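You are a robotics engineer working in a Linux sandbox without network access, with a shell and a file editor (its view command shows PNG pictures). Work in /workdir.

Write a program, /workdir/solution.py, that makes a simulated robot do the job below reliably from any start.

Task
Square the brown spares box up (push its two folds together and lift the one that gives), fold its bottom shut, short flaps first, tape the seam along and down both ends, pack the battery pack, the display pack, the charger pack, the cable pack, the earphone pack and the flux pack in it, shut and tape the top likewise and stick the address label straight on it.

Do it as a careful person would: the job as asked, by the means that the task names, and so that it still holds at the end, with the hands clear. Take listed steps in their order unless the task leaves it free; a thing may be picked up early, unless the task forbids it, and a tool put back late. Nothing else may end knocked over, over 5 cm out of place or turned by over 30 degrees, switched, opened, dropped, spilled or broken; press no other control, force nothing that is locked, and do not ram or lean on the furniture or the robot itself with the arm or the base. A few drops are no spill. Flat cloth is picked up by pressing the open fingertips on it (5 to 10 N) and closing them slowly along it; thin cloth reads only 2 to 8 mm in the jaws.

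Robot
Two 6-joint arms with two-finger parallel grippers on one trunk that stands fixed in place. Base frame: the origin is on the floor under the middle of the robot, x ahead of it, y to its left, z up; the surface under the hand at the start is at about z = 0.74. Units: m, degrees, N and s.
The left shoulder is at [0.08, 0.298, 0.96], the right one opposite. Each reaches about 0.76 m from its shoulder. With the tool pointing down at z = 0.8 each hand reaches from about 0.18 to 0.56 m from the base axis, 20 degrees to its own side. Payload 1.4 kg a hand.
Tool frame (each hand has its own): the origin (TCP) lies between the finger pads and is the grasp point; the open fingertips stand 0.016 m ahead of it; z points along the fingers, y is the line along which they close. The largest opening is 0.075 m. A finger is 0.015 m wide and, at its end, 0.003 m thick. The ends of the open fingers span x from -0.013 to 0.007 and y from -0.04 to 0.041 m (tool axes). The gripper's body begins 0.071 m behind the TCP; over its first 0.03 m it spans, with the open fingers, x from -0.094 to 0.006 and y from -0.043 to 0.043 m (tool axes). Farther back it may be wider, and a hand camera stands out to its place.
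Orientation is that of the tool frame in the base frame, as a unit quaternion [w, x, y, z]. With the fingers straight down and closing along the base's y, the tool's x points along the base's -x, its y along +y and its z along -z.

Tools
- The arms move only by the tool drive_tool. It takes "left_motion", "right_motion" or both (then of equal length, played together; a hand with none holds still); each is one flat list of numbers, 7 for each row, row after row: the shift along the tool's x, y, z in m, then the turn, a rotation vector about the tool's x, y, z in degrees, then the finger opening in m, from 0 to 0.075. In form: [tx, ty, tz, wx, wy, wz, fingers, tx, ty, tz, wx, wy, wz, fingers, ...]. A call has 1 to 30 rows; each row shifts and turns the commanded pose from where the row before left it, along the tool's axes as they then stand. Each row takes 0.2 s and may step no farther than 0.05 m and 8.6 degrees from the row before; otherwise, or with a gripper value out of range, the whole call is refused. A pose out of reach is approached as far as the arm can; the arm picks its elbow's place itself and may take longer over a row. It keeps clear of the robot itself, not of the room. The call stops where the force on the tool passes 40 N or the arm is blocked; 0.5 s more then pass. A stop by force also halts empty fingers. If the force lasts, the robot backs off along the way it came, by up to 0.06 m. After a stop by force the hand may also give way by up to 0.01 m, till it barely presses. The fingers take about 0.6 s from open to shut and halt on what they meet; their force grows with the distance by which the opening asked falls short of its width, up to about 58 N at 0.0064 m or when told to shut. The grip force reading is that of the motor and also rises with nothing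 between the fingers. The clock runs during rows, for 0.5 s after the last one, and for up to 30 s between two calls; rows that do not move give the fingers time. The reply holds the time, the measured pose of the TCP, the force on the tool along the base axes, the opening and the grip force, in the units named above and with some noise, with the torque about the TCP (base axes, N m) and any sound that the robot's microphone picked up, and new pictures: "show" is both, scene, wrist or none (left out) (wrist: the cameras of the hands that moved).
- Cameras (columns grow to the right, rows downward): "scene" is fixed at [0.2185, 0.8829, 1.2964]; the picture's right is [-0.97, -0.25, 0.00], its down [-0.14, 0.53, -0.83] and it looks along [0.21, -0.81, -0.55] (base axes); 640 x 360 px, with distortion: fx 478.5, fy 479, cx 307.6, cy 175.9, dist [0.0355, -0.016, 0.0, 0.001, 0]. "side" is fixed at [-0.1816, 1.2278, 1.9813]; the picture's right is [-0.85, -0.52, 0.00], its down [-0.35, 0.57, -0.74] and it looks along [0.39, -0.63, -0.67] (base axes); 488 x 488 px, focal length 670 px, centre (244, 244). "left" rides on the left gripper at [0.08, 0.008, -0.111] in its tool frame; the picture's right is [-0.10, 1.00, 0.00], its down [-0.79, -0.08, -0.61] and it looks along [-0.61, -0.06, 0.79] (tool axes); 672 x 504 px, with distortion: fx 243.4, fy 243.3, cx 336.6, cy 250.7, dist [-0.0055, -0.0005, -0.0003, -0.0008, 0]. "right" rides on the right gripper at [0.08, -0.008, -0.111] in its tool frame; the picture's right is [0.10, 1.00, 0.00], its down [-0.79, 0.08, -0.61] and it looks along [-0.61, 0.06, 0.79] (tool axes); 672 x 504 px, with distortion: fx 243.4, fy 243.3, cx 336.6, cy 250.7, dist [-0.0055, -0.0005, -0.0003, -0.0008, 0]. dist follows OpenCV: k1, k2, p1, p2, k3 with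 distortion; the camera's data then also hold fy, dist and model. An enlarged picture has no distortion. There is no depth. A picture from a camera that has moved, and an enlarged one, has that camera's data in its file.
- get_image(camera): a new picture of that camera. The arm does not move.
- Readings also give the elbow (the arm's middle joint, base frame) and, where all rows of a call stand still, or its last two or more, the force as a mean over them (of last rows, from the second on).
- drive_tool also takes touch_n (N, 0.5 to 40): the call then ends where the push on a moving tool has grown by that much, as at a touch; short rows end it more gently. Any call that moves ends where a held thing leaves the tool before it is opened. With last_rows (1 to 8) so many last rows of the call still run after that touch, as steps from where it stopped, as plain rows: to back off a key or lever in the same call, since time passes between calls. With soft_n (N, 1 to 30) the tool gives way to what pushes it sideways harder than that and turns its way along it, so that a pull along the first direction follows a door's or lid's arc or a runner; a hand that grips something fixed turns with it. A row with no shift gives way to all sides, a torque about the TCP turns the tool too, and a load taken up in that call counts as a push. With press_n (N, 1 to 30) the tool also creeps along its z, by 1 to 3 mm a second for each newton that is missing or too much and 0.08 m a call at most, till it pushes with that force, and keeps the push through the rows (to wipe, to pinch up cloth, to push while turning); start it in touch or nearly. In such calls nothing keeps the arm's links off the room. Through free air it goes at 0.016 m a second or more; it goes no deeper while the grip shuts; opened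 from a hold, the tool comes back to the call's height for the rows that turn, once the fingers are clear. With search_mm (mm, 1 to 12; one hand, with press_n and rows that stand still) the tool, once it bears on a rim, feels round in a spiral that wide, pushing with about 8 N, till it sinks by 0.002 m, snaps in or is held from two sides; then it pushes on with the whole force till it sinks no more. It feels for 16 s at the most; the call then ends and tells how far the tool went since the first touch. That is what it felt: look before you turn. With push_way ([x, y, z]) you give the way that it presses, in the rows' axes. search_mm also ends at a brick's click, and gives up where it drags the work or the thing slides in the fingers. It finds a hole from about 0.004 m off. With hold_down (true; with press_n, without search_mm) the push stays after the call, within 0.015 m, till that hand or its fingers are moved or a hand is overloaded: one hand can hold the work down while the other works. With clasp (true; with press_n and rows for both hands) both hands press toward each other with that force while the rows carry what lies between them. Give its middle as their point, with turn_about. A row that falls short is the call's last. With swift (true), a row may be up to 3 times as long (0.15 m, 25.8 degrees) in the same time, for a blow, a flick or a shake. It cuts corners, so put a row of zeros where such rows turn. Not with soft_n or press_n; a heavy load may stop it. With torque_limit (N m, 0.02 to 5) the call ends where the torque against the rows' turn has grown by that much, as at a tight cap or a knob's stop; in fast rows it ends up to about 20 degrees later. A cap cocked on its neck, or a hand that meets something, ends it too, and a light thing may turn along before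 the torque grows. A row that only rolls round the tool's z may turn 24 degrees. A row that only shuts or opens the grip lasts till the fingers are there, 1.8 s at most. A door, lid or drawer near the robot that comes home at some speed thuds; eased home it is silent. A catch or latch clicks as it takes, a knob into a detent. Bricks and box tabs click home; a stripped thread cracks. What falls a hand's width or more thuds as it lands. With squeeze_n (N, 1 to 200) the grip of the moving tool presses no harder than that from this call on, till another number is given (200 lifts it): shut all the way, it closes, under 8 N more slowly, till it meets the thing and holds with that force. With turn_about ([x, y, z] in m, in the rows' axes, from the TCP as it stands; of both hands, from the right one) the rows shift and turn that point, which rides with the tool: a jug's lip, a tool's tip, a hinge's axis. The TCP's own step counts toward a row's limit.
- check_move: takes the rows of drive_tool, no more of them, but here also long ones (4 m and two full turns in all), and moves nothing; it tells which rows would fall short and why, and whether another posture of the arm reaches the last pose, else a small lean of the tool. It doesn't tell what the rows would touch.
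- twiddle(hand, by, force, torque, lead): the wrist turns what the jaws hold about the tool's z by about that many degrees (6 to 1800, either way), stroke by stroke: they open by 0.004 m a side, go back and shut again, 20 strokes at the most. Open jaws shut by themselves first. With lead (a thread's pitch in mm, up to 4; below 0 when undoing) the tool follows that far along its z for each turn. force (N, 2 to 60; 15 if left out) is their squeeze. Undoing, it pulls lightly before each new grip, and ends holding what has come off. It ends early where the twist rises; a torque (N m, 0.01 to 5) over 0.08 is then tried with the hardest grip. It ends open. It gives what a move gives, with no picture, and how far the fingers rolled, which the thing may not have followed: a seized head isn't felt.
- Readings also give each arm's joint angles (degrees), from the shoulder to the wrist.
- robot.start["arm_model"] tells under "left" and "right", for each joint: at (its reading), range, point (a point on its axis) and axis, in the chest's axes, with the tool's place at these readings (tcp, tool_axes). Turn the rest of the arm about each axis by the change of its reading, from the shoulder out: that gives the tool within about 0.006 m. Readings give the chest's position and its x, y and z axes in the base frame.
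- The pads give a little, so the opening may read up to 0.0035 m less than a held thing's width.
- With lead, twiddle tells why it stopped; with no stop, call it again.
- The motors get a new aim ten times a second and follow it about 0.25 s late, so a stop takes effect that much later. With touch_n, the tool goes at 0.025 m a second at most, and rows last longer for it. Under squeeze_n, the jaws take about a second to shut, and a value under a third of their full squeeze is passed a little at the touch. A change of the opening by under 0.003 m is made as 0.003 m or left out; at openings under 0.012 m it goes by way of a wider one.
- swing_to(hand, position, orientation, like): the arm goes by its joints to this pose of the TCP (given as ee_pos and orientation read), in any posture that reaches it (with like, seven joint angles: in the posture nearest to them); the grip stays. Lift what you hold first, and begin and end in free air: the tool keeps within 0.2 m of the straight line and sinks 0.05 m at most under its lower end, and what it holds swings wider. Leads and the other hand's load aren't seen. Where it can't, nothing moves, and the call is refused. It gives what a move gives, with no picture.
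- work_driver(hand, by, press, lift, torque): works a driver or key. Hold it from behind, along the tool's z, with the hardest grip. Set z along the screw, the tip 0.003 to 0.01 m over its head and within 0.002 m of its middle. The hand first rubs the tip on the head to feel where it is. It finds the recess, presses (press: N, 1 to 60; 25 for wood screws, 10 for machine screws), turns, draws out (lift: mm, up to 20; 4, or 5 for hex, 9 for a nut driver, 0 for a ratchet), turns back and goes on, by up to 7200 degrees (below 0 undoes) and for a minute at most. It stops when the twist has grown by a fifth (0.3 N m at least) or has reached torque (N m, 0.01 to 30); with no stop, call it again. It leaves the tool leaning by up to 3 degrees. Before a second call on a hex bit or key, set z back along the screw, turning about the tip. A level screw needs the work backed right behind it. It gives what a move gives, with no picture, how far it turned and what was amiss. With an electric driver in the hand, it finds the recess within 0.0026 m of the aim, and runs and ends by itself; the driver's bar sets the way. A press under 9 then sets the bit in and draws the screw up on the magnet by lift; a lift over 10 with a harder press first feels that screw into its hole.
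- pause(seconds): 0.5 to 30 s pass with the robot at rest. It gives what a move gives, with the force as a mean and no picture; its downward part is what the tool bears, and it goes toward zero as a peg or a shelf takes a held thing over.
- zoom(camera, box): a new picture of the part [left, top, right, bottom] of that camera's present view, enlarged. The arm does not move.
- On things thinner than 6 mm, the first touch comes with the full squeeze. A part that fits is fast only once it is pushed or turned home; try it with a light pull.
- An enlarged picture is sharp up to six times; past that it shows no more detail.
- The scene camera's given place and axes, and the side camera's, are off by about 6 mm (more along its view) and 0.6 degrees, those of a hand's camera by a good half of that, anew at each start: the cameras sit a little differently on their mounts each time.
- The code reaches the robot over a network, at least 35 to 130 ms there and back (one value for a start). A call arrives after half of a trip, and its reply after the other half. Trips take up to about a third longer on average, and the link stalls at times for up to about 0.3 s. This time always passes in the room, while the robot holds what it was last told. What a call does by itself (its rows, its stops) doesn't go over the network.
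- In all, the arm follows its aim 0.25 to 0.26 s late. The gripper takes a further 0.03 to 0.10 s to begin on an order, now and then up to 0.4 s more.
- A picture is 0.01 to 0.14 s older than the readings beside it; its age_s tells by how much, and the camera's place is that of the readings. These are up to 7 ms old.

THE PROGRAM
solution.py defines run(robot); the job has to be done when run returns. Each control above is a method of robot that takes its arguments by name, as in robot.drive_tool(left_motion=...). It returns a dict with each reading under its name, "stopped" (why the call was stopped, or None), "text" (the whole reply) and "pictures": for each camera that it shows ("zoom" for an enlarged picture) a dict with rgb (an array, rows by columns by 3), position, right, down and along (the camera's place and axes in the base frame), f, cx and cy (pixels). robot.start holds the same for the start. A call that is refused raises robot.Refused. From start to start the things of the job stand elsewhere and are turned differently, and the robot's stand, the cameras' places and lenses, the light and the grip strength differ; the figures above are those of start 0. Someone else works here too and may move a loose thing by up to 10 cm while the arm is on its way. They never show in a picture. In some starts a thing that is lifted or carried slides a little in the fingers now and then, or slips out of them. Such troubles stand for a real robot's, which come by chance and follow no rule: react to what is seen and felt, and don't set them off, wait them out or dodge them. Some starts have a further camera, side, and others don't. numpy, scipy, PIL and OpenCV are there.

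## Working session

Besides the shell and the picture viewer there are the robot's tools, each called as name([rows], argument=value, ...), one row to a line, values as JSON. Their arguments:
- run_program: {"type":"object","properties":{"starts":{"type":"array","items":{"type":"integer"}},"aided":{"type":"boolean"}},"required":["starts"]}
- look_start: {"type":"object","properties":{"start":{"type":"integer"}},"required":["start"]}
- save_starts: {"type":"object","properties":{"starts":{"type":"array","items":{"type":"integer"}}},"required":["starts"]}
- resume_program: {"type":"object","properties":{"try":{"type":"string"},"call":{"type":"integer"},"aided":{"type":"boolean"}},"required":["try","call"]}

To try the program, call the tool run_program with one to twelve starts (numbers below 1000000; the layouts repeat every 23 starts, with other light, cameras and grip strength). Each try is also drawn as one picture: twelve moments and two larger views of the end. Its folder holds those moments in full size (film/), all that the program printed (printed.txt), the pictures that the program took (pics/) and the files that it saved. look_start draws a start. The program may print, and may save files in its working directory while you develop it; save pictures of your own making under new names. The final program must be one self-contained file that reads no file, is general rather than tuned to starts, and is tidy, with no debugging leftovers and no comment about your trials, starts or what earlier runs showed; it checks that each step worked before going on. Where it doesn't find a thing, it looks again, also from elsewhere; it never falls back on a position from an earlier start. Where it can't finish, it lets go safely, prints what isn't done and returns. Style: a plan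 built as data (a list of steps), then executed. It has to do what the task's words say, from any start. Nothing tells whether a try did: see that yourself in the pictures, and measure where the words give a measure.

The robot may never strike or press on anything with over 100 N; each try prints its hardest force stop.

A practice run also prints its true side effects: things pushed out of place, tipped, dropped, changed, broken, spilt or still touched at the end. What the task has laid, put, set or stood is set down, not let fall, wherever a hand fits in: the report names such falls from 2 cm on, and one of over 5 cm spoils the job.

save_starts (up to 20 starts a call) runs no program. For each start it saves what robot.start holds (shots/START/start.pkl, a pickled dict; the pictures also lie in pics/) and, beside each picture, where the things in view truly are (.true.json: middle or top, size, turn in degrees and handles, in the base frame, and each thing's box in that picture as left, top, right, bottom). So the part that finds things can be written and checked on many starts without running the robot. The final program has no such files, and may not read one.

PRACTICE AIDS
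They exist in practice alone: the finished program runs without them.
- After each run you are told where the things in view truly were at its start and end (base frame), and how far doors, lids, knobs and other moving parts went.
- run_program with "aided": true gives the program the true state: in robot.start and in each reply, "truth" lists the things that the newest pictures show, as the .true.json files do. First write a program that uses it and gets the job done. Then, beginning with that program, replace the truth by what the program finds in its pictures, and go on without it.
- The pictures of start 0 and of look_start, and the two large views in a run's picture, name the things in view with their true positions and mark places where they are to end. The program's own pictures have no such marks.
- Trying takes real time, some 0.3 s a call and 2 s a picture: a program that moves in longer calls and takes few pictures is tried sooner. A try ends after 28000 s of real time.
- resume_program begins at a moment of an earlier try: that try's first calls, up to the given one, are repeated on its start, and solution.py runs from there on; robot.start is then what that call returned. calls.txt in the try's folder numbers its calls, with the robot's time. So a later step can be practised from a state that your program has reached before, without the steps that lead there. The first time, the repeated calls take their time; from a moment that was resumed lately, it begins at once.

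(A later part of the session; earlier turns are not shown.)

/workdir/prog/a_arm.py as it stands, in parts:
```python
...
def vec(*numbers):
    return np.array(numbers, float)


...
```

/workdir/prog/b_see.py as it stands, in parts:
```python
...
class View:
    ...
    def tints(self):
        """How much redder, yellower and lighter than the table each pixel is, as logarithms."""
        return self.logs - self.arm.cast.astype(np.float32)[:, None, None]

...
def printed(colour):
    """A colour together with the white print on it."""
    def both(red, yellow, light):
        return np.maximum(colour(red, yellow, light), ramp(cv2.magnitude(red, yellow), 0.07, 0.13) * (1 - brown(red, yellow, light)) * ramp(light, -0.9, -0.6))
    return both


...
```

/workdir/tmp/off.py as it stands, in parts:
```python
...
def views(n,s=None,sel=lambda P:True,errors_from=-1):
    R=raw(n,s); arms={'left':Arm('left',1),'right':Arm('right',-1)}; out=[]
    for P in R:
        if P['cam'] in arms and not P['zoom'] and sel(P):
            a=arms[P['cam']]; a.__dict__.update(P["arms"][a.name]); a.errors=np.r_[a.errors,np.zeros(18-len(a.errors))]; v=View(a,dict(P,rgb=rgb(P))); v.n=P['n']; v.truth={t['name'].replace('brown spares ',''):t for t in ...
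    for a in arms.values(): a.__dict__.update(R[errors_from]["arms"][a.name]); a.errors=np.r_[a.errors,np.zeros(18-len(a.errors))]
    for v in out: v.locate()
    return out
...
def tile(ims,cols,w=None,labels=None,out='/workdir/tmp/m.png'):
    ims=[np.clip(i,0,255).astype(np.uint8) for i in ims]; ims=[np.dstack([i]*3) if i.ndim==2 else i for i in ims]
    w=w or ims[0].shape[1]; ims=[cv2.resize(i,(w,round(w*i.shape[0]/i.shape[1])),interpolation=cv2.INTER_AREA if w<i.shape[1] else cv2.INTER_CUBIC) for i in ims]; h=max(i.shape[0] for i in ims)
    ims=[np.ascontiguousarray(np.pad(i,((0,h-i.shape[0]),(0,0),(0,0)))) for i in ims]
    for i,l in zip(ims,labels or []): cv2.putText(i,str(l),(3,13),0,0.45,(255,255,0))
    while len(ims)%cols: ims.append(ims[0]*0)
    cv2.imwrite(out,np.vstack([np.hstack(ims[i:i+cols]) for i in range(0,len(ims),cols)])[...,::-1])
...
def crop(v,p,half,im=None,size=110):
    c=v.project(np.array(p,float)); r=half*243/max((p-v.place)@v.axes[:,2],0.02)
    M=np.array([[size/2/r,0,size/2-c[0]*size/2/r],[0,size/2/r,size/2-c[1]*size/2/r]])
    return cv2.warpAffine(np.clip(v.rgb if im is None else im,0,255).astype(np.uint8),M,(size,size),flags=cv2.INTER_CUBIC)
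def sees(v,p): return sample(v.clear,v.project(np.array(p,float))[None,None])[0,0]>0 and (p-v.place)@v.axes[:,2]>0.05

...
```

```bash
cd /workdir && sed -n '/==== 9 /,$p' runs/091_start25/log.txt | cut -c1-170 | tail -40; echo;  sed -n '/==== 13 /,$p' runs/091_start28/log.txt | cut -c1-170
```

```text
[371] ==== 9 tape the bottom  clock 535.4
[377] find scarlet [0.484 -0.352 44] 0.6891 [0.49 -0.3563 49.48] 0.9045 199
[377] gun [0.49 -0.3563 49.48] ((0.486 -0.35 0.769) 49 0)
[381] close ([0.4892 -0.3531 49.22] [0.00182 0.001897 0.3581] 0.8488 73)
[384] grip r tip [0.472 -0.404 0.743] e [-1 -2 -1] F (-0.4 -1.6 3.5) g 0.0218
[385] lifted r tip [0.475 -0.401 0.853] e [3 0 -1] F (-0.4 -0.4 -6.1) g 0.0218
[386] grip [9.908 -0.002188 -0.0001728 5.966e-05] 0.7544 43 0.0218
[393] grip [20 -0.00122 0.0002424 0.0007153] 0.6122 30 0.0218
[399] TEXT (heard: thud stopped in row 5 (right hand): the held thing left the tool; the commanded pose is now the measured one)
[399] 0.1 r tip [0.483 -0.399 0.89] e [0 0 0] F (-0.3 -0.2 2) g 0
[400] down r tip [0.484 -0.399 0.891] e [0 -0 0] F (-0.2 -0.5 -0.3) g 0
[410] standing [0.4482 -0.02599 -32.18 87.75] (0.7585) 358 T: c=[0.4407 -0.0215 0.864] front=[0.397, -0.085, 0.864] yaw=-32.0 tilt=90 th=[87.4] FB=51 KB=52 LB=94 RB=93
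[416] find scarlet [0.516 -0.4 -124] 0.3183 [0.52 -0.4004 -130.4] 0.08989 16
[416] find scarlet [0.488 -0.444 -100] 0.04618 [0.4841 -0.4405 -107.1] 0.04673 10
[416] find scarlet [0.48 -0.328 44] 0.005494 [0.489 -0.3408 25.16] 0.1357 30
[420] find scarlet [0.516 -0.4 -124] 0.318 [0.5194 -0.3996 -130.2] 0.1094 36
[420] find scarlet [0.496 -0.456 -92] 0.05775 [0.4908 -0.4583 -99.42] 0.02486 9
[420] find scarlet [0.484 -0.328 44] 0.007322 [0.4945 -0.3456 36.42] 0.1188 48
[425] find scarlet [0.52 -0.396 -124] 0.3067 [0.5308 -0.395 -124.5] 0.1316 65
[425] find scarlet [0.492 -0.452 -92] 0.05654 [0.4882 -0.451 -103.2] 0.02559 14
[425] find scarlet [0.484 -0.328 44] 0.008125 [0.4959 -0.3466 38.48] 0.1267 75
[431] find scarlet [0.516 -0.396 -124] 0.3053 [0.5114 -0.3987 -134.5] 0.09288 60
[431] find scarlet [0.472 -0.404 108] 0.06332 [0.4877 -0.3941 98.45] 0.3251 197
[431] find scarlet [0.508 0.04 164] 0.007113 [0.5079 0.03977 161.1] 0.006803 3
[431] TROUBLE it is not where it was
[433]  T: c=[0.4407 -0.0215 0.864] front=[0.397, -0.085, 0.864] yaw=-32.0 tilt=90 th=[87.4] FB=51 KB=52 LB=94 RB=93

[625] ==== 13 pack the display pack  clock 899.9
[629] find black [0.688 0.368 30] 0.7931 [0.6917 0.3662 25.32] 0.9381 91
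[629] fetch display [0.6917 0.3662 25.32] None
[629] way [[0.692 0.368] [0.652 0.328] [0.612 0.288] [0.572 0.248] [0.532 0.208] [0.492 0.184]] [0.492 0.184 0]
[636] dragged l tip [0.457 0.189 0.739] e [-3 0 -1] F (3.4 0.2 -0.3) g 0
[641] find black [0.532 0.312 135] 0.7083 [0.5359 0.3101 153.1] 0.4886 43
[641] find black [0.488 0.348 135] 0.04501 [0.5021 0.344 226.3] 0.2647 27
[641] find black [0.528 0.28 135] 0.01204 [0.5271 0.2956 148.6] 0.3444 31
[645] find black [0.532 0.312 135] 0.6938 [0.5355 0.3121 154.1] 0.4852 82
[645] find black [0.488 0.348 135] 0.05103 [0.5019 0.3439 226.5] 0.2462 48
[645] find black [0.308 0.056 135] 0.00916 [0.3089 0.05413 146.4] 0.2299 20
[649] find black [0.532 0.312 135] 0.6907 [0.5355 0.3122 154.1] 0.5126 122
[649] find black [0.488 0.348 135] 0.03996 [0.5019 0.3443 226.6] 0.2694 73
[649] find black [0.292 0.064 45] 0.02694 [0.286 0.05562 56.75] 0.1812 27
[653] find black [0.532 0.312 135] 0.6907 [0.5355 0.3122 154.1] 0.5126 122
[653] find black [0.7 0.556 45] 0.1403 [0.7009 0.5513 134.9] 0.1683 35
[653] find black [0.484 0.64 120] 0.06196 [0.4839 0.6364 118.1] 0.2195 18
[653] TROUBLE it is not where it was
[655]  T: c=[0.4005 -0.009951 0.79] front=[0.442, 0.055, 0.79] yaw=-35.0 tilt=90 th=[87.5] FB=90
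```

```bash
cd /workdir && cat prog/b_see.py && cat tmp/off.py tmp/p.py
```

```text
# ---------------------------------------------------------------- pictures

COLUMNS, ROWS = 672, 504
LENS = vec(0.08, 0.008, -0.111)
JITTER = vec(0.25, 0.25, 0.25, 0.001, 0.001, 0.001)
Fit = namedtuple('Fit', 'values spread share count shifts')


def hidden(pixels, opening):
    """Whether these pixels of a hand camera may be covered by its own gripper."""
    k = opening / OPEN
    half = np.interp(pixels[..., 1], (194, 195, 320, 365, 430, ROWS), (-1, 10 + 68 * k, 100 + 90 * k, 110 + 85 * k, 160, 100))
    aside = np.abs(pixels[..., 0] - 338)
    return (aside < half) & ((aside > 60 * k - 11) | (pixels[..., 1] > 322))


def sample(image, pixels):
    pixels = pixels.astype(np.float32)
    return cv2.remap(image, pixels[..., 0], pixels[..., 1], cv2.INTER_LINEAR)


def ramp(value, zero, one):
    return np.clip((value - zero) * (1 / (one - zero)), 0, 1)


class View:
    """A picture of a hand camera, and where it was taken."""

    def __init__(self, arm, picture):
        self.arm, self.reading = arm, arm.reading
        self.lens = picture['f'], picture.get('fy', picture['f']), picture['cx'], picture['cy'], *picture.get('dist', [0] * 4)[:4]
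        place, axes = arm.ideal().chain(arm.reading)[2:]
        self.mount = axes.T @ (picture['position'] - place), axes.T @ np.column_stack([picture[k] for k in ('right', 'down', 'along')])
        self.rgb = np.array(picture['rgb'], np.uint8)
        r, g, b = cv2.split(np.log(cv2.GaussianBlur(self.rgb.astype(np.float32), (0, 0), 0.8) + 4))
        self.logs = np.stack([r - g, g - b, np.maximum(np.maximum(r, g), b)])
        self.clear = (~hidden(np.stack(np.meshgrid(range(COLUMNS), range(ROWS)), -1), arm.width)).astype(np.uint8)
        self.shift = np.zeros(6)
        self.place = self.axes = self.basis = None
        self.locate()

    def tints(self):
        """How much redder, yellower and lighter than the table each pixel is, as logarithms."""
        return self.logs - self.arm.cast.astype(np.float32)[:, None, None]

    def tints_at(self, points):
        tints, visible = self.spread_out(cv2.merge(list(self.tints())), points)
        return tints[visible].T

    def locate(self):
        """Sets the camera's pose from the arm's calibration, and how that pose depends on it."""
        errors = self.arm.errors
        points, lines, place, axes = self.arm.chain(self.reading + errors[:6])
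        self.place = place + axes @ (self.mount[0] + errors[9:12])
        self.axes = axes @ rotation(errors[6:9]) @ self.mount[1]
        one, none = np.eye(3), np.zeros((3, 3))
        swings = (np.radians(np.cross(about, self.place - at)).T for about, at in ((lines, points), (one, points[0])))
        self.basis = np.block([[np.transpose(lines), axes, none, one, none], [next(swings), none, axes, next(swings), one]])

    def project(self, points, shift=None):
        shift = self.shift if shift is None else shift
        d = (points - self.place - shift[3:]) @ (rotation(shift[:3]) @ self.axes)
        fx, fy, cx, cy, k1, k2, p1, p2 = self.lens
        x, y = (d[..., k] / np.maximum(d[..., 2], 0.01) for k in (0, 1))
        r = np.minimum(x * x + y * y, 4)
        k = 1 + k1 * r + k2 * r * r
        return np.stack([cx + fx * (x * k + 2 * p1 * x * y + p2 * (r + 2 * x * x)),
                         cy + fy * (y * k + p1 * (r + 2 * y * y) + 2 * p2 * x * y)], -1)

    def outline(self, pixels, spacing):
        """Points on the outline of projected convex solids, each a mix of two corners, and their normals."""
        mask = np.zeros((2 * ROWS, 2 * COLUMNS), np.uint8)
        found, first = [np.zeros((0, 5))], 0
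        for corners in pixels:
            hull = cv2.convexHull(corners.astype(np.float32), returnPoints=False)[:, 0]
            cv2.fillConvexPoly(mask, np.round(np.clip(corners[hull], -3000, 3000) * 16).astype(np.int32), 1, shift=3)
            for i, j in zip(hull, np.roll(hull, -1)):
                side = corners[j] - corners[i]
                count = round(min(norm(side), 900) / spacing)
                found += [[(first + i, first + j, (k + 0.5) / count, side[1] / norm(side), -side[0] / norm(side))] for k in range(count)]
            first += len(corners)
        found = np.concatenate(found)
        if len(found):
            at, normals = mix(np.concatenate(pixels), found), found[:, 3:]
            filled = [sample(mask, 2 * (at + k * normals)[None])[0] > 0 for k in (-3, 1.2, 5)]
            framed = (at > 6).all(1) & (at < (COLUMNS - 7, ROWS - 7)).all(1)
            found = found[filled[0] & ~filled[1] & ~filled[2] & framed & (sample(self.clear, at[None])[0] > 0)]
        return found

    def seek(self, member, at, normals, reach):
        """How far along each normal a thing's colour ends, and how sure that is."""
        steps = np.arange(-reach - 4, reach + 4.1, 0.5)
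        pixels, side = at[:, None] + steps[:, None] * normals[:, None], normals[:, None, ::-1] * (1.3, -1.3)
        inside, rgb = (sum(sample(image, pixels + k * side) / np.float32(3) for k in (-1, 0, 1)) for image in (member, self.rgb))
        band, clear = cv2.blur(inside, (6, 1)), sample(self.clear, pixels)
        score = np.roll(band, 5, 1) * (1 - np.roll(band, -5, 1)) * np.roll(clear, -6, 1) * np.roll(clear, 6, 1)
        score = (score * np.exp(-0.25 * (steps / reach) ** 2))[:, 8:-8]
        slope, index = np.sum((np.roll(rgb, 1, 1) - np.roll(rgb, -1, 1)) ** 2, 2), np.arange(len(steps))
        peak = (slope * (np.abs(index - 8 - score.argmax(1)[:, None]) <= 4)).argmax(1)
        slope = slope * (np.abs(index - peak[:, None]) <= 2) + 1e-6
        return slope @ steps / slope.sum(1), score.max(1)

    def spread_out(self, image, points):
        """The image's values at a grid of points in the room, and whether each is in view."""
        pixels = self.project(points)
        return sample(image, pixels), (sample(self.clear, pixels) > 0) & ((points - self.place) @ self.axes[:, 2] > 0.02)


def mix(corners, found):
    return corners[found[:, 0].astype(int)] * (1 - found[:, 2:3]) + corners[found[:, 1].astype(int)] * found[:, 2:3]


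def align(views, model, guess, spread, colour, reaches=(22, 14, 8, 5, 3, 3), learn=False, spacing=7):
    """Fits the values of a model made of convex solids to the outline of its colour in the views.

    The cameras may shift within the doubt of the arms' calibration; with learn, that is updated.
    """
    guess, spread, n, m = vec(*guess), vec(*spread), len(guess), len(DOUBT)
    arms = list(dict.fromkeys(view.arm for view in views))
    size = n + m * len(arms) + 6 * len(views)
    maps = np.zeros((len(views), n + 6, size))
    for k, view in enumerate(views):
        a, b = n + m * arms.index(view.arm), n + m * len(arms) + 6 * k
        maps[k, :n, :n], maps[k, n:, a:a + m], maps[k, n:, b:b + 6] = np.diag(spread), view.basis @ view.arm.doubt, np.diag(JITTER)
    members, state, nudges = [colour(*view.tints()) for view in views], np.zeros(size), np.concatenate([spread, JITTER]) * 1e-3
    for reach in reaches:
        values = guess + spread * state[:n]
        solids = model(*values)
        corners = [np.concatenate(solids)] + [np.concatenate(model(*(values + d))) for d in np.diag(nudges[:n])]
        slopes, misses, sure = [np.zeros((0, size))], [[]], [[]]
        for view, member, own in zip(views, members, maps):
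            shift = own[n:] @ state
            pixels = [view.project(c, shift) for c in corners] + [view.project(corners[0], shift + d) for d in np.diag(nudges[n:])]
            found = view.outline(np.split(pixels[0], np.cumsum([len(s) for s in solids])[:-1]), spacing)
            if len(found):
                offset, score = view.seek(member, mix(pixels[0], found), found[:, 3:], reach)
                slope = np.array([(mix(p - pixels[0], found) * found[:, 3:]).sum(1) for p in pixels[1:]]).T / nudges
                slopes, misses, sure = slopes + [slope @ own], misses + [-offset], sure + [score]
        slopes, misses, sure = np.concatenate(slopes), np.concatenate(misses), np.concatenate(sure) > 0.35
        change = np.zeros(size)
        for k in range(8):
            weights = sure / (1 + ((misses + slopes @ change) / max(reach * 0.8 ** k / 2, 0.8)) ** 2) ** 2 / (2 + reach ** 2 / 4)
            normal = slopes.T @ (slopes * weights[:, None]) + np.eye(size)
            change = -np.linalg.solve(normal, slopes.T @ (weights * misses) + state)
        state = state + change
    good, left = sure & (np.abs(misses + slopes @ change) < 1.6), np.linalg.inv(normal)
    if learn:
        for k, arm in enumerate(arms):
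            part = slice(n + m * k, n + m * k + m)
            arm.correct(arm.doubt @ state[part], arm.doubt @ np.linalg.cholesky(left[part, part]))
        for view, shift in zip(views, state[n + m * len(arms):].reshape(-1, 6) * JITTER):
            view.shift = shift
            view.locate()
    return Fit(guess + spread * state[:n], spread * np.sqrt(np.diag(left)[:n]), good.sum() / max(len(good), 1), good.sum(), maps[:, n:] @ state)


class Viewpoints:
    """A stock of postures of one arm, above the table and on its own side, to look from."""

    def __init__(self, arm):
        angles = np.random.default_rng(0).uniform((-25, -25, 45, -10, 40, -110), (60, 80, 150, 82, 140, 110), (120000, 6))
        hull, (places, axes) = arm.hull(angles), arm.forward(angles, LENS * (1, arm.side, 1))
        low, high, (elbow, wrist) = (hull * (1, arm.side, 1)).min(1), hull.max(1), arm.chain(angles)[0][2:4]
        safe = (low > (0.17, 0.03, LOW_CLEAR)).all(1) & (low[:, 2] < 1.17) & (high[:, 0] < 0.54) & (axes[:, 2, 2] < -0.6)
        safe &= (hull[..., 1].min(1) > -0.37) & (elbow[:, 1] > -0.35) & (wrist[:, 1] > -0.31) & (wrist[:, 1] * arm.side > 0.07)
        mount = np.column_stack([(-0.1 * arm.side, 1, 0), (-0.79, -0.08 * arm.side, -0.61), (-0.61, -0.06 * arm.side, 0.79)])
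        self.arm, self.angles, self.places, self.axes, self.low = arm, angles[safe], places[safe], axes[safe] @ mount, low[safe, 2]

    def missed(self, points):
        """For each posture, the share of the points that its camera would not see."""
        d = (points[None] - self.places[:, None]) @ self.axes
        pixels = (336, 251) + 243 * d[..., :2] / np.maximum(d[..., 2:], 0.01)
        framed = (pixels > 25).all(2) & (pixels < (COLUMNS - 25, ROWS - 25)).all(2)
        return 1 - (framed & ~hidden(pixels + (0, 18), self.arm.opening + 0.012) & ~hidden(pixels, 0)).mean(1)

    def best(self, points, floor, stand=None, avoid=()):
        """A near posture that shows the points, from about this stand and unlike the ones to avoid."""
        cost = 20 * self.missed(points) + np.abs(self.angles - self.arm.wanted).max(1) / 150 + 100 * (self.low < floor)
        cost += 4 * np.linalg.norm(self.places - points.mean(0), axis=1)
        if stand is not None:
            cost += 8 * np.linalg.norm(self.places - stand, axis=1)
        for angles in avoid:
            cost += 4 * np.exp(-np.sum(((self.angles - angles) / (15, 25, 30, 25, 30, 70)) ** 2, 1) / 2)
        return self.angles[cost.argmin()]


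# ---------------------------------------------------------------- shapes and colours

LENGTH, WIDTH, HALF, FLAP, CARD = 0.22, 0.15, 0.048, 0.076, 0.004
CUBE = np.array([(i, j, k) for i in (0, 1) for j in (0, 1) for k in (0, 1)], float)


def block(corner, a, b, c):
    return corner + CUBE @ np.array([a, b, c])


def tube(shear, flaps):
    """Walls and flaps: x along the length, z toward the end with the first four of the eight flaps."""
    x, y = X * LENGTH / 2, heading(shear) * WIDTH / 2
    corners, solids = [-x - y, x - y, x + y, y - x], []
    for k in range(4):
        p, q = corners[k], corners[(k + 1) % 4]
        along = unit(q - p)
        out, half, slot = cross(along, Z), HALF - CARD * (k % 2), 0.001 + 0.003 * (k % 2)
        solids.append(block(p - half * Z, q - p, out * CARD, 2 * half * Z))
        for end, fold in ((Z, flaps[k]), (-Z, flaps[4 + k])):
            face = out * cos(fold) + end * sin(fold)
            solids.append(block(p + slot * along + half * end + (out - face) * CARD / 2, q - p - 2 * slot * along,
                                face * CARD, (end * cos(fold) - out * sin(fold)) * FLAP))
    return np.array(solids)


def lying_tube(x, y, yaw, shear, flaps=(0,) * 8):
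    u = heading(yaw)
    return tube(shear, flaps) @ np.array([u, Z, cross(u, Z)]) + vec(x, y, TABLE + CARD + WIDTH / 2 * sin(shear))


def box_shape(middle, flaps, x, y, yaw, shear):
    """The box standing with its middle at that height, or without one lying on a long wall."""
    return list(lying_tube(x, y, yaw, shear, flaps)) if middle is None else placed(tube(shear, flaps), x, y, yaw, middle)


CARD_TINT, GRIPPER_TINT = vec(0.163, 0.165, -0.3), vec(-0.04, -0.12, -1.5)


def brown(red, yellow, light):
    return ramp(red + yellow, 0.1, 0.22) * ramp(red, 0.02, 0.09) * ramp(red + yellow, 0.8, 0.6)


def cream(red, yellow, light):
    return ramp(cv2.magnitude(red, yellow), 0.1, 0.05) * ramp(light, -0.8, -0.5)


def blue(red, yellow, light):
    return ramp(yellow, -0.18, -0.3) * ramp(red, -0.06, -0.14)


def black(red, yellow, light):
    return ramp(light, -0.45, -0.8) * ramp(cv2.magnitude(red + 0.05, yellow + 0.12), 0.25, 0.15)


def white(red, yellow, light):
    return ramp(cv2.magnitude(red + 0.05, yellow + 0.15), 0.1, 0.05) * ramp(light, -0.5, -0.2)


def orange(red, yellow, light):
    return ramp(red, 0.18, 0.28) * ramp(yellow, 0, 0.15) * ramp(yellow / np.maximum(red, 0.1), 3, 2)


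def green(red, yellow, light):
    return ramp(red, -0.1, -0.2) * ramp(yellow, -0.24, -0.14)


def purple(red, yellow, light):
    return ramp(yellow, -0.18, -0.3) * ramp(red, -0.07, -0.01)


def scarlet(red, yellow, light):
    return ramp(red - np.maximum(yellow, 0), 0.15, 0.4)


def printed(colour):
    """A colour together with the white print on it."""
    def both(red, yellow, light):
        return np.maximum(colour(red, yellow, light), ramp(cv2.magnitude(red, yellow), 0.07, 0.13) * (1 - brown(red, yellow, light)) * ramp(light, -0.9, -0.6))
    return both


Pack = namedtuple('Pack', 'width length height colour')
PACKS = {'battery': Pack(0.05, 0.07, 0.022, blue), 'display': Pack(0.05, 0.068, 0.024, black),
         'charger': Pack(0.046, 0.06, 0.036, white), 'cable': Pack(0.042, 0.072, 0.028, orange),
         'earphone': Pack(0.048, 0.056, 0.03, green), 'flux': Pack(0.042, 0.042, 0.032, purple)}


def placed(solids, x, y, yaw, z=TABLE):
    return [solid @ rotation(-yaw * Z) + vec(x, y, z) for solid in solids]


def brick(x0, x1, y0, y1, z0, z1):
    return block(vec(x0, y0, z0), (x1 - x0) * X, (y1 - y0) * Y, (z1 - z0) * Z)


def disc(x, y, radius, z0, z1):
    return np.array([vec(x, y, z) + radius * heading(yaw) for z in (z0, z1) for yaw in range(0, 360, 15)])


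def pack_shape(pack):
    """Only the top of the white pack differs enough from the table."""
    return [brick(-pack.width / 2, pack.width / 2, -pack.length / 2, pack.length / 2, (pack.height - 0.001) * (pack.colour is white), pack.height)]


GUN_SHAPE = [np.vstack([brick(-0.149, -0.021, -0.03, -0.008, 0.017, 0.041), brick(-0.149, -0.021, -0.026, -0.012, 0.013, 0.045)]),
             disc(0.039, 0.0083, 0.038, 0.054, 0.055)]
GUN_OUTLINE = [GUN_SHAPE[0], disc(0.039, 0.0075, 0.055, 0, 0.055), brick(-0.02, 0.154, -0.063, -0.005, 0, 0.055)]
LABEL_SHAPE = [brick(-0.0382, 0.0382, -0.0574, 0.0574, 0.0755, 0.0758)]

CELL = 0.004
GRID = np.stack(np.meshgrid(np.arange(0.1, 0.9, CELL), np.arange(-0.7, 0.75, CELL), 0.0, indexing='ij'), -1)[:, :, 0]


def plan_view(views, colour, z):
    """The mean of a colour over the views, on a level plane."""
    total = seen = 0
    for view in views:
        values, visible = view.spread_out(colour(*view.tints()), GRID + z * Z)
        weight = visible * ramp(np.linalg.norm(GRID + z * Z - view.place, axis=2) / (view.place[2] - z), 3.5, 1.5)
        total, seen = total + values * weight, seen + weight
    return (total / np.maximum(seen, 0.3)).astype(np.float32)


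def cells(points):
    """Places as the columns and rows of a plan view."""
    return (np.asarray(points)[..., :2] - GRID[0, 0, :2])[..., ::-1] / CELL


def cell_of(point):
    return tuple(np.clip(np.round(cells(point)[::-1]).astype(int), 0, np.array(GRID.shape[:2]) - 1))


def distance_to(mask):
    return cv2.distanceTransform((~mask).astype(np.uint8), cv2.DIST_L2, 5) * CELL


def range_from(point):
    return np.linalg.norm(GRID - level(point, 0), axis=2)


def footprint(solids, margin=0.0, shape=GRID.shape[:2]):
    """The cells of a plan view that lie under the solids."""
    mask = np.zeros(shape, np.uint8)
    for solid in solids:
        cv2.fillConvexPoly(mask, cv2.convexHull(np.round(cells(solid) * 8).astype(np.int32)), 1, shift=3)
    return distance_to(mask > 0) <= margin


def route(toll, prize, start):
    """The cheapest way from the start, with a toll for each cell passed and a price for ending there."""
    far, toll = prize.astype(np.float32), toll.astype(np.float32)
    for _ in range(250):
        for kernel, length in ((cv2.MORPH_CROSS, 1), (cv2.MORPH_RECT, 1.42)):
            far = np.minimum(far, cv2.erode(far, cv2.getStructuringElement(kernel, (3, 3))) + toll * np.float32(length))
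    way = [cell_of(start)]
    while far[way[-1]] < prize[way[-1]] - 0.1 and len(way) < 400:
        i, j = way[-1]
        way.append(min(((i + a, j + b) for a in (-1, 0, 1) for b in (-1, 0, 1) if a or b),
                       key=lambda cell: far[cell] + toll[i, j] * np.hypot(cell[0] - i, cell[1] - j)))
    return np.array([GRID[cell] for cell in way])


def find_shape(image, shape, yaws):
    """The place and yaw at which a shape stands out most in a plan view, and how much."""
    half, best = int(np.linalg.norm(np.concatenate(shape) * FLAT, axis=1).max() / CELL) + 6, (-1,)
    for yaw in yaws:
        inner, outer = (footprint(placed(shape, *GRID[half, half, :2], yaw), margin, (2 * half + 1,) * 2) for margin in (0, 0.016))
        rim = outer & ~inner
        score = cv2.filter2D(image, -1, inner / inner.sum() - 0.6 * rim / rim.sum(), borderType=cv2.BORDER_CONSTANT)
        cell = np.unravel_index(score.argmax(), score.shape)
        best = max(best, (score[cell], *GRID[cell][:2], yaw))
    return vec(*best[1:]), best[0]


def find_edge(image, places, inward, half):
    """The one of these places where a straight edge of the image's bright part lies, and the way inward."""
    def contrast(line):
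        place, way = line
        points = place + np.linspace(-half, half, 80)[:, None] * cross(Z, way)
        return np.diff(sample(image, cells([points - 0.008 * way, points + 0.008 * way])), axis=0).sum()
    return max(((place, heading(inward + turn)) for place in places for turn in range(-10, 11)), key=contrast)


def patch(x0, x1, y0, y1, z=TABLE):
    return np.array([(x, y, z) for x in np.linspace(x0, x1, 4) for y in np.linspace(y0, y1, 4)])


"""offline access to the program and to a run's pictures"""
import glob,pickle,os,sys,json,time
exec(''.join(open(f).read() for f in sorted(glob.glob('/workdir/prog/?_*.py'))))
np.set_printoptions(suppress=True,precision=4,linewidth=200)
def log(*a): print(*[np.round(x,4) if isinstance(x,(float,np.ndarray)) else x for x in a])
def rdir(n,s=None): return sorted(glob.glob(f'/workdir/runs/{n:03d}_start{"*" if s is None else s}'))[0]
def raw(n,s=None):
    out=[]
    with open(rdir(n,s)+'/shots.pkl','rb') as f:
        while True:
            try: P=pickle.load(f)
            except EOFError: return out
            out.append(P)
def rgb(P): return cv2.imdecode(P['jpg'],1)
def views(n,s=None,sel=lambda P:True,errors_from=-1):
    R=raw(n,s); arms={'left':Arm('left',1),'right':Arm('right',-1)}; out=[]
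    for P in R:
        if P['cam'] in arms and not P['zoom'] and sel(P):
            a=arms[P['cam']]; a.__dict__.update(P["arms"][a.name]); a.errors=np.r_[a.errors,np.zeros(18-len(a.errors))]; v=View(a,dict(P,rgb=rgb(P))); v.n=P['n']; v.truth={t['name'].replace('brown spares ',''):t for t in P['truth'] or []}; out.append(v)
    for a in arms.values(): a.__dict__.update(R[errors_from]["arms"][a.name]); a.errors=np.r_[a.errors,np.zeros(18-len(a.errors))]
    for v in out: v.locate()
    return out
def truth(V):
    T={}
    for v in V: T.update(v.truth)
    return T
def tile(ims,cols,w=None,labels=None,out='/workdir/tmp/m.png'):
    ims=[np.clip(i,0,255).astype(np.uint8) for i in ims]; ims=[np.dstack([i]*3) if i.ndim==2 else i for i in ims]
    w=w or ims[0].shape[1]; ims=[cv2.resize(i,(w,round(w*i.shape[0]/i.shape[1])),interpolation=cv2.INTER_AREA if w<i.shape[1] else cv2.INTER_CUBIC) for i in ims]; h=max(i.shape[0] for i in ims)
    ims=[np.ascontiguousarray(np.pad(i,((0,h-i.shape[0]),(0,0),(0,0)))) for i in ims]
    for i,l in zip(ims,labels or []): cv2.putText(i,str(l),(3,13),0,0.45,(255,255,0))
    while len(ims)%cols: ims.append(ims[0]*0)
    cv2.imwrite(out,np.vstack([np.hstack(ims[i:i+cols]) for i in range(0,len(ims),cols)])[...,::-1])
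def draw(v,solids,im=None,col=(0,255,0)):
    im=np.ascontiguousarray(np.clip(v.rgb,0,255).astype(np.uint8)) if im is None else im
    for s in solids:
        p=v.project(np.asarray(s)); cv2.polylines(im,[np.round(cv2.convexHull(np.clip(p,-3000,3000).astype(np.float32))*8).astype(np.int32)],True,col,1,cv2.LINE_AA,3)
    return im
def up(im): return im[::-1,::-1]
if os.path.exists('/workdir/tmp/m.png'): os.remove('/workdir/tmp/m.png')
import warnings; warnings.simplefilter('ignore')
def mosaic(V,z,res=0.003,x=(0.1,0.9),y=(-0.62,0.68)):
    G=np.stack(np.meshgrid(np.arange(*x,res),np.arange(*y,res),z,indexing='ij'),-1)[:,:,0]; S=[]
    for v in V:
        im,ok=v.spread_out(v.rgb,G); ok&=np.linalg.norm(G-v.place,axis=2)<3*(v.place[2]-z); ok&=(G-v.place)@v.axes[:,2]>0.05
        S.append(np.where(ok[...,None],im,np.nan))
    im=np.clip(up(np.nan_to_num(np.nanmedian(S,0))),0,255).astype(np.uint8).copy()
    for a in np.arange(np.ceil(x[0]*10)/10,x[1],0.1): cv2.putText(im,f'-{a:.1f}',(0,int((x[1]-a)/res)+3),0,0.33,(255,0,0))
    for a in np.arange(np.ceil(y[0]*10)/10,y[1],0.1): cv2.putText(im,f'|{a:.1f}',(int((y[1]-a)/res)-1,im.shape[0]-4),0,0.33,(255,0,0))
    return im
SURVEYS=[(60,s) for s in (0,1,2,4,5,6,8,9,10,11)]
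def crop(v,p,half,im=None,size=110):
    c=v.project(np.array(p,float)); r=half*243/max((p-v.place)@v.axes[:,2],0.02)
    M=np.array([[size/2/r,0,size/2-c[0]*size/2/r],[0,size/2/r,size/2-c[1]*size/2/r]])
    return cv2.warpAffine(np.clip(v.rgb if im is None else im,0,255).astype(np.uint8),M,(size,size),flags=cv2.INTER_CUBIC)
def sees(v,p): return sample(v.clear,v.project(np.array(p,float))[None,None])[0,0]>0 and (p-v.place)@v.axes[:,2]>0.05

exec(open('/workdir/tmp/lay.py').read().split("\n",1)[1].split("if __name__")[0].replace('def truth','def truth0').replace('V(','vec(').replace('az(','heading('))
def survey(r,s):
    V=views(r,s)[:30]; T={**truth0(s),**truth(V)}; t=T['box']; u=heading(t['yaw']); w=cross(Z,u); c=vec(*t['centre'])+0.075*u
    for v in V: v.arm.cast=np.zeros(3)
    P=np.array([[c+a*u+b*w+0.008*Z for a in np.linspace(-.15,.15,4) for b in np.linspace(-.09,.09,4)]]); balance(V,lambda v:v.tints_at(P),CARD_TINT); return V,T
import base64,zlib
def saved(n,s=None,step=None):
    L=[l.split() for l in open(rdir(n,s)+'/state.txt')]; l=[l for l in L if step is None or l[0]==str(step)][-1]
    return pickle.loads(zlib.decompress(base64.b64decode(l[2])))
def arms_of(S):
    A=Arm('left',1),Arm('right',-1)
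    for a,d in zip(A,S['arms']): a.__dict__.update(d)
    return A
#!/usr/bin/env python3
"""p.py RUN[:START] cols width [a:b | index | cam | n=a-b]"""
exec(open('/workdir/tmp/off.py').read())
r=sys.argv[1].split(':'); R=raw(int(r[0]),r[1] if len(r)>1 else None); S=R
for s in sys.argv[4:]:
    if s.startswith('n='): a,b=s[2:].split('-'); S=[P for P in S if int(a)<=P['n']<=int(b)]
    elif ':' in s: S=S[slice(*[int(x) if x else None for x in s.split(':')])]
    elif s[0].isdigit(): S=[P for P in S if P['n'] in map(int,s.split(','))]
    elif s=='zoom': S=[P for P in S if P['zoom']]
    else: S=[P for P in S if P['cam'] in s.split(',')]
print(len(R),len(S)); tile([rgb(P) for P in S],int(sys.argv[2]),int(sys.argv[3]),[f"{P['n']} {P['cam']}" for P in S])
```

```bash
cd /workdir && cat > tmp/t2.py <<'EOF'
exec(open('/workdir/tmp/off.py').read())
ims=[];L=[]
for s,ns,p,col in ((50,(67,78),(0.456,0.303,0.77),white),(28,(637,649),(0.534,0.309,0.755),printed(black)),(25,(411,426),(0.5,-0.37,0.77),scarlet)):
    V=views(91,s,lambda P:ns[0]<=P['n']<=ns[1])
    V=[v for v in V if sees(v,vec(*p))][:3]
    for v in V:
        h=0.08 if s!=25 else 0.18
        ims.append(crop(v,vec(*p),h,size=200)); ims.append(crop(v,vec(*p),h,255*col(*v.tints()),size=200)); L+=[f'{s} {v.n}','']
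    while len(ims)%6: ims.append(ims[0]*0); L.append('')
tile(ims,6,labels=L)
EOF
python3 tmp/t2.py; grep -n "clear\|way\|now\|dragged\|fetch" runs/091_start28/log.txt | cut -c1-170 | head -30; sed -n '/==== 13 /,/==== 14 /p' runs/091_start19/log.txt | cut -c1-330
```

```text
16:[52] ==== 2 move the packs out of the way  clock 101.5
18:[56] clear earphone [0.3674 0.2027 112.4] (90 9) [0.352 0.5 -176.5]
21:[76] now [0.3514 0.5005 3.358] (0.35 0.499 0.755) 0
23:[80] clear cable [0.6144 0.0931 57.73] None None
24:[80] way [[0.616 0.092] [0.564 0.152] [0.512 0.2] [0.452 0.216] [0.392 0.252]] [0.364 0.308 0]
25:[86] dragged l tip [0.361 0.31 0.765] e [3 -1 1] F (3.7 -0.2 0.2) g 0
27:[91] now [0.3566 0.3074 78.43] (0.355 0.304 0.754) 0
29:[95] clear flux [0.6665 0.2409 170.6] None None
30:[95] way [[0.668 0.24] [0.636 0.272] [0.604 0.304] [0.572 0.336] [0.54 0.36] [0.508 0.36]] [0.504 0.36 0]
31:[101] dragged l tip [0.5 0.355 0.771] e [3 -2 1] F (4.8 2.5 1) g 0
33:[106] now [0.4988 0.3559 92.65] (0.496 0.352 0.756) 0
261:[577] fetch battery [0.4305 0.4146 71.59] (90 9)
263:[586] TEXT (stopped in row 6 (left hand): the held thing left the tool; the commanded pose is now the measured one)
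265:[592] fetch battery [0.4179 0.4254 67.46] (90 9)
274:[629] fetch display [0.6917 0.3662 25.32] None
275:[629] way [[0.692 0.368] [0.652 0.328] [0.612 0.288] [0.572 0.248] [0.532 0.208] [0.492 0.184]] [0.492 0.184 0]
276:[636] dragged l tip [0.457 0.189 0.739] e [-3 0 -1] F (3.4 0.2 -0.3) g 0
[591] ==== 13 pack the display pack  clock 774.8
[595] find black [0.696 0.368 75] 0.8007 [0.7009 0.3687 75.93] 0.9684 92
[595] fetch display [0.7009 0.3687 75.93] None
[595] way [[0.7 0.368] [0.664 0.404] [0.62 0.448] [0.576 0.448] [0.532 0.448] [0.488 0.448]] [0.476 0.448 0]
[601] TEXT (stopped in row 4 (left hand): the force on the tool passed its limit at 40 N (the readings are from after the stop); the commanded pose is now the measured one)
[601] REACH left slide move 4 5 -106 [-10 79 28 73 90 99]
[602] dragged l tip [0.598 0.352 0.752] e [11 3 12] F (-1.3 1.1 1.9) g 0
[608] find black [0.72 0.32 75] 0.8091 [0.7265 0.321 78.53] 0.9302 80
[608] fetch display [0.7265 0.321 78.53] None
[608] way [[0.728 0.32] [0.68 0.348] [0.66 0.408] [0.6 0.452] [0.54 0.452] [0.48 0.452]] [0.476 0.452 0]
[614] dragged l tip [0.475 0.449 0.764] e [3 -1 1] F (5.9 1.4 1.3) g 0
[619] find black [0.464 0.444 90] 0.8198 [0.4665 0.4472 96.2] 0.9189 102
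[619] fetch display [0.4665 0.4472 96.2] (90 9)
[619] way [[0.468 0.448] [0.468 0.452] [0.468 0.456]] [0.468 0.456 0]
[625] dragged l tip [0.467 0.456 0.764] e [1 -2 1] F (4.7 2.4 1.5) g 0
[630] find black [0.464 0.452 90] 0.8068 [0.4663 0.4536 96.7] 0.9091 100
[630] fetch display [0.4663 0.4536 96.7] (90 9)
[636] pick l tip [0.449 0.451 0.756] e [-0 -1 1] F (0 1 1.2) g 0.0724
[646] near l tip [0.423 0.028 0.799] e [-1 -2 -0] F (-0.5 0.1 0.8) g 0.049
[648] low l tip [0.432 0.035 0.773] e [3 -2 16] F (-0.8 0.4 7) g 0.049
[657] standing [0.4033 -0.008917 -33.81 92.55] (0.7785) 369 T: c=[0.3998 -0.01074 0.79] front=[0.44, 0.055, 0.79] yaw=-34.0 tilt=90 th=[87.4] FB=90 LB=90
[661]   IN battery [65 36 14] yaw 0.8134 tilt 0 age 0
[661]   IN display [-3 38 12] yaw 0.8134 tilt 0 age 0
[661] done T: c=[0.3998 -0.01074 0.79] front=[0.44, 0.055, 0.79] yaw=-34.0 tilt=90 th=[87.4] FB=90 LB=90 cpu 2.287
[661] ==== 14 pack the charger pack  clock 891
```

View /workdir/tmp/m.png

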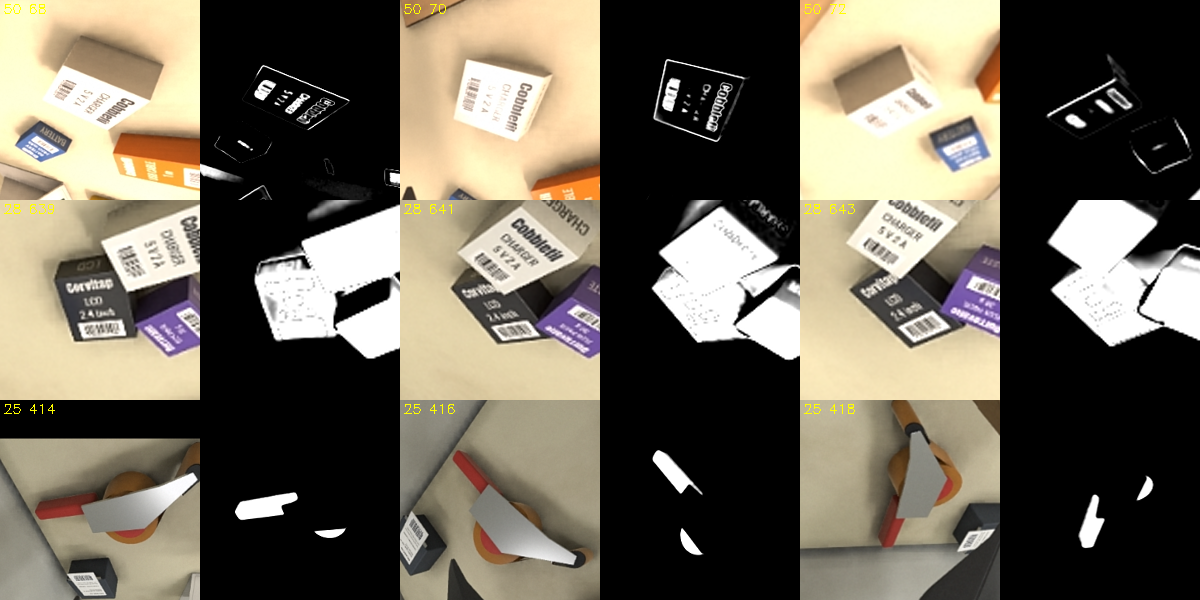

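```bash
cd /workdir && for d in runs/0[6-9]*; do [ -f $d/log.txt ] && awk -v d=${d#runs/} '/====/{s=$3" "$4" "$5" "$6" "$7} /left the tool/{print d, s, "|", substr($0,1,70)}' $d/log.txt; done; echo; for d in runs/08[0-9]* runs/09*; do [ -f $d/log.txt ] && echo -n "${d#runs/}:$(grep -c '====' $d/log.txt) "; done; echo; for d in runs/088* runs/091*; do echo "${d#runs/} $(grep '\] grip \[' $d/log.txt | awk '{gsub(/\[/,"",$3); printf "%.0f ", $3}')"; done
```

```text
066_start22 2 move the packs out | [65] TEXT (stopped in row 2 (left hand): the held thing left the tool;
077_start22 22 tape the top clock | [980] TEXT (stopped in row 7 (right hand): the held thing left the too
081_start0 6 lay the tape gun | [233] TEXT (stopped in row 7 (right hand): the held thing left the too
081_start1 14 pack the charger pack | [625] TEXT (stopped in row 2 (left hand): the held thing left the tool
081_start1 24 put the tape gun | [1059] TEXT (stopped in row 4 (right hand): the held thing left the to
085_start6 6 lay the tape gun | [263] TEXT (stopped in row 6 (right hand): the held thing left the too
085_start6 12 pack the battery pack | [595] TEXT (stopped in row 7 (left hand): the held thing left the tool
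088_start25 6 lay the tape gun | [282] TEXT (heard: thud stopped in row 5 (right hand): the held thing 
088_start27 17 pack the flux pack | [803] TEXT (heard: thud stopped in row 7 (left hand): the held thing l
091_start25 6 lay the tape gun | [276] TEXT (stopped in row 7 (right hand): the held thing left the too
091_start25 9 tape the bottom clock | [399] TEXT (heard: thud stopped in row 5 (right hand): the held thing 
091_start26 15 pack the cable pack | [671] TEXT (stopped in row 2 (left hand): the held thing left the tool
091_start28 12 pack the battery pack | [586] TEXT (stopped in row 6 (left hand): the held thing left the tool
091_start29 12 pack the battery pack | [595] TEXT (stopped in row 1 (left hand): the held thing left the tool

080_start0:1 081_start0:11 081_start1:27 081_start11:5 081_start17:13 081_start2:4 081_start20:5 081_start22:5 081_start4:5 081_start5:5 081_start9:5 082_start4:5 082_start9:6 083_start4:1 084_start2:6 084_start20:4 084_start4:6 084_start9:6 085_start10:13 085_start11:13 085_start17:17 085_start20:23 085_start21:23 085_start3:23 085_start6:23 085_start7:13 086_start20:3 087_start7:1 088_start10:27 088_start11:27 088_start17:27 088_start18:27 088_start23:27 088_start25:17 088_start27:26 088_start7:27 090_start23:1 091_start12:27 091_start13:27 091_start16:27 091_start19:27 091_start24:27 091_start25:10 091_start26:27 091_start28:14 091_start29:27 091_start34:27 091_start43:16 091_start50:3 
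088_start10 7 9 8 7 8 8 8 8 8 9 9 8 9 8 9 9 
088_start11 15 22 9 10 9 9 9 8 9 9 8 8 8 8 8 8 8 8 
088_start17 9 8 8 8 8 8 8 8 9 8 7 7 7 9 9 7 
088_start18 7 8 8 7 8 8 8 7 8 9 9 9 8 8 8 8 
088_start23 7 9 9 9 8 8 9 9 9 9 10 9 9 9 9 9 
088_start25 8 8 8 10 10 10 10 11 
088_start27 9 10 10 9 9 9 11 11 10 13 13 15 15 15 16 9 9 9 9 8 9 9 9 
088_start7 8 9 8 8 8 8 8 8 8 9 8 8 8 8 8 8 
091_start12 7 8 7 7 7 7 7 6 7 8 8 7 7 7 7 7 
091_start13 7 8 7 7 7 7 7 7 8 8 8 7 7 8 7 8 
091_start16 11 9 10 9 9 8 8 8 10 12 12 11 11 11 11 11 
091_start19 13 12 12 11 11 11 11 10 12 12 11 11 10 10 10 10 
091_start24 9 9 9 8 8 8 8 8 10 9 9 9 9 9 9 9 
091_start25 10 20 
091_start26 8 8 8 8 7 7 7 8 9 8 8 8 8 8 8 8 
091_start28 11 8 9 8 8 8 7 8 
091_start29 10 8 8 7 8 7 7 8 8 8 8 8 8 8 8 8 
091_start34 7 8 7 7 7 7 7 7 8 7 8 8 7 8 7 8 
091_start43 10 9 8 8 8 8 8 8 
091_start50 
```

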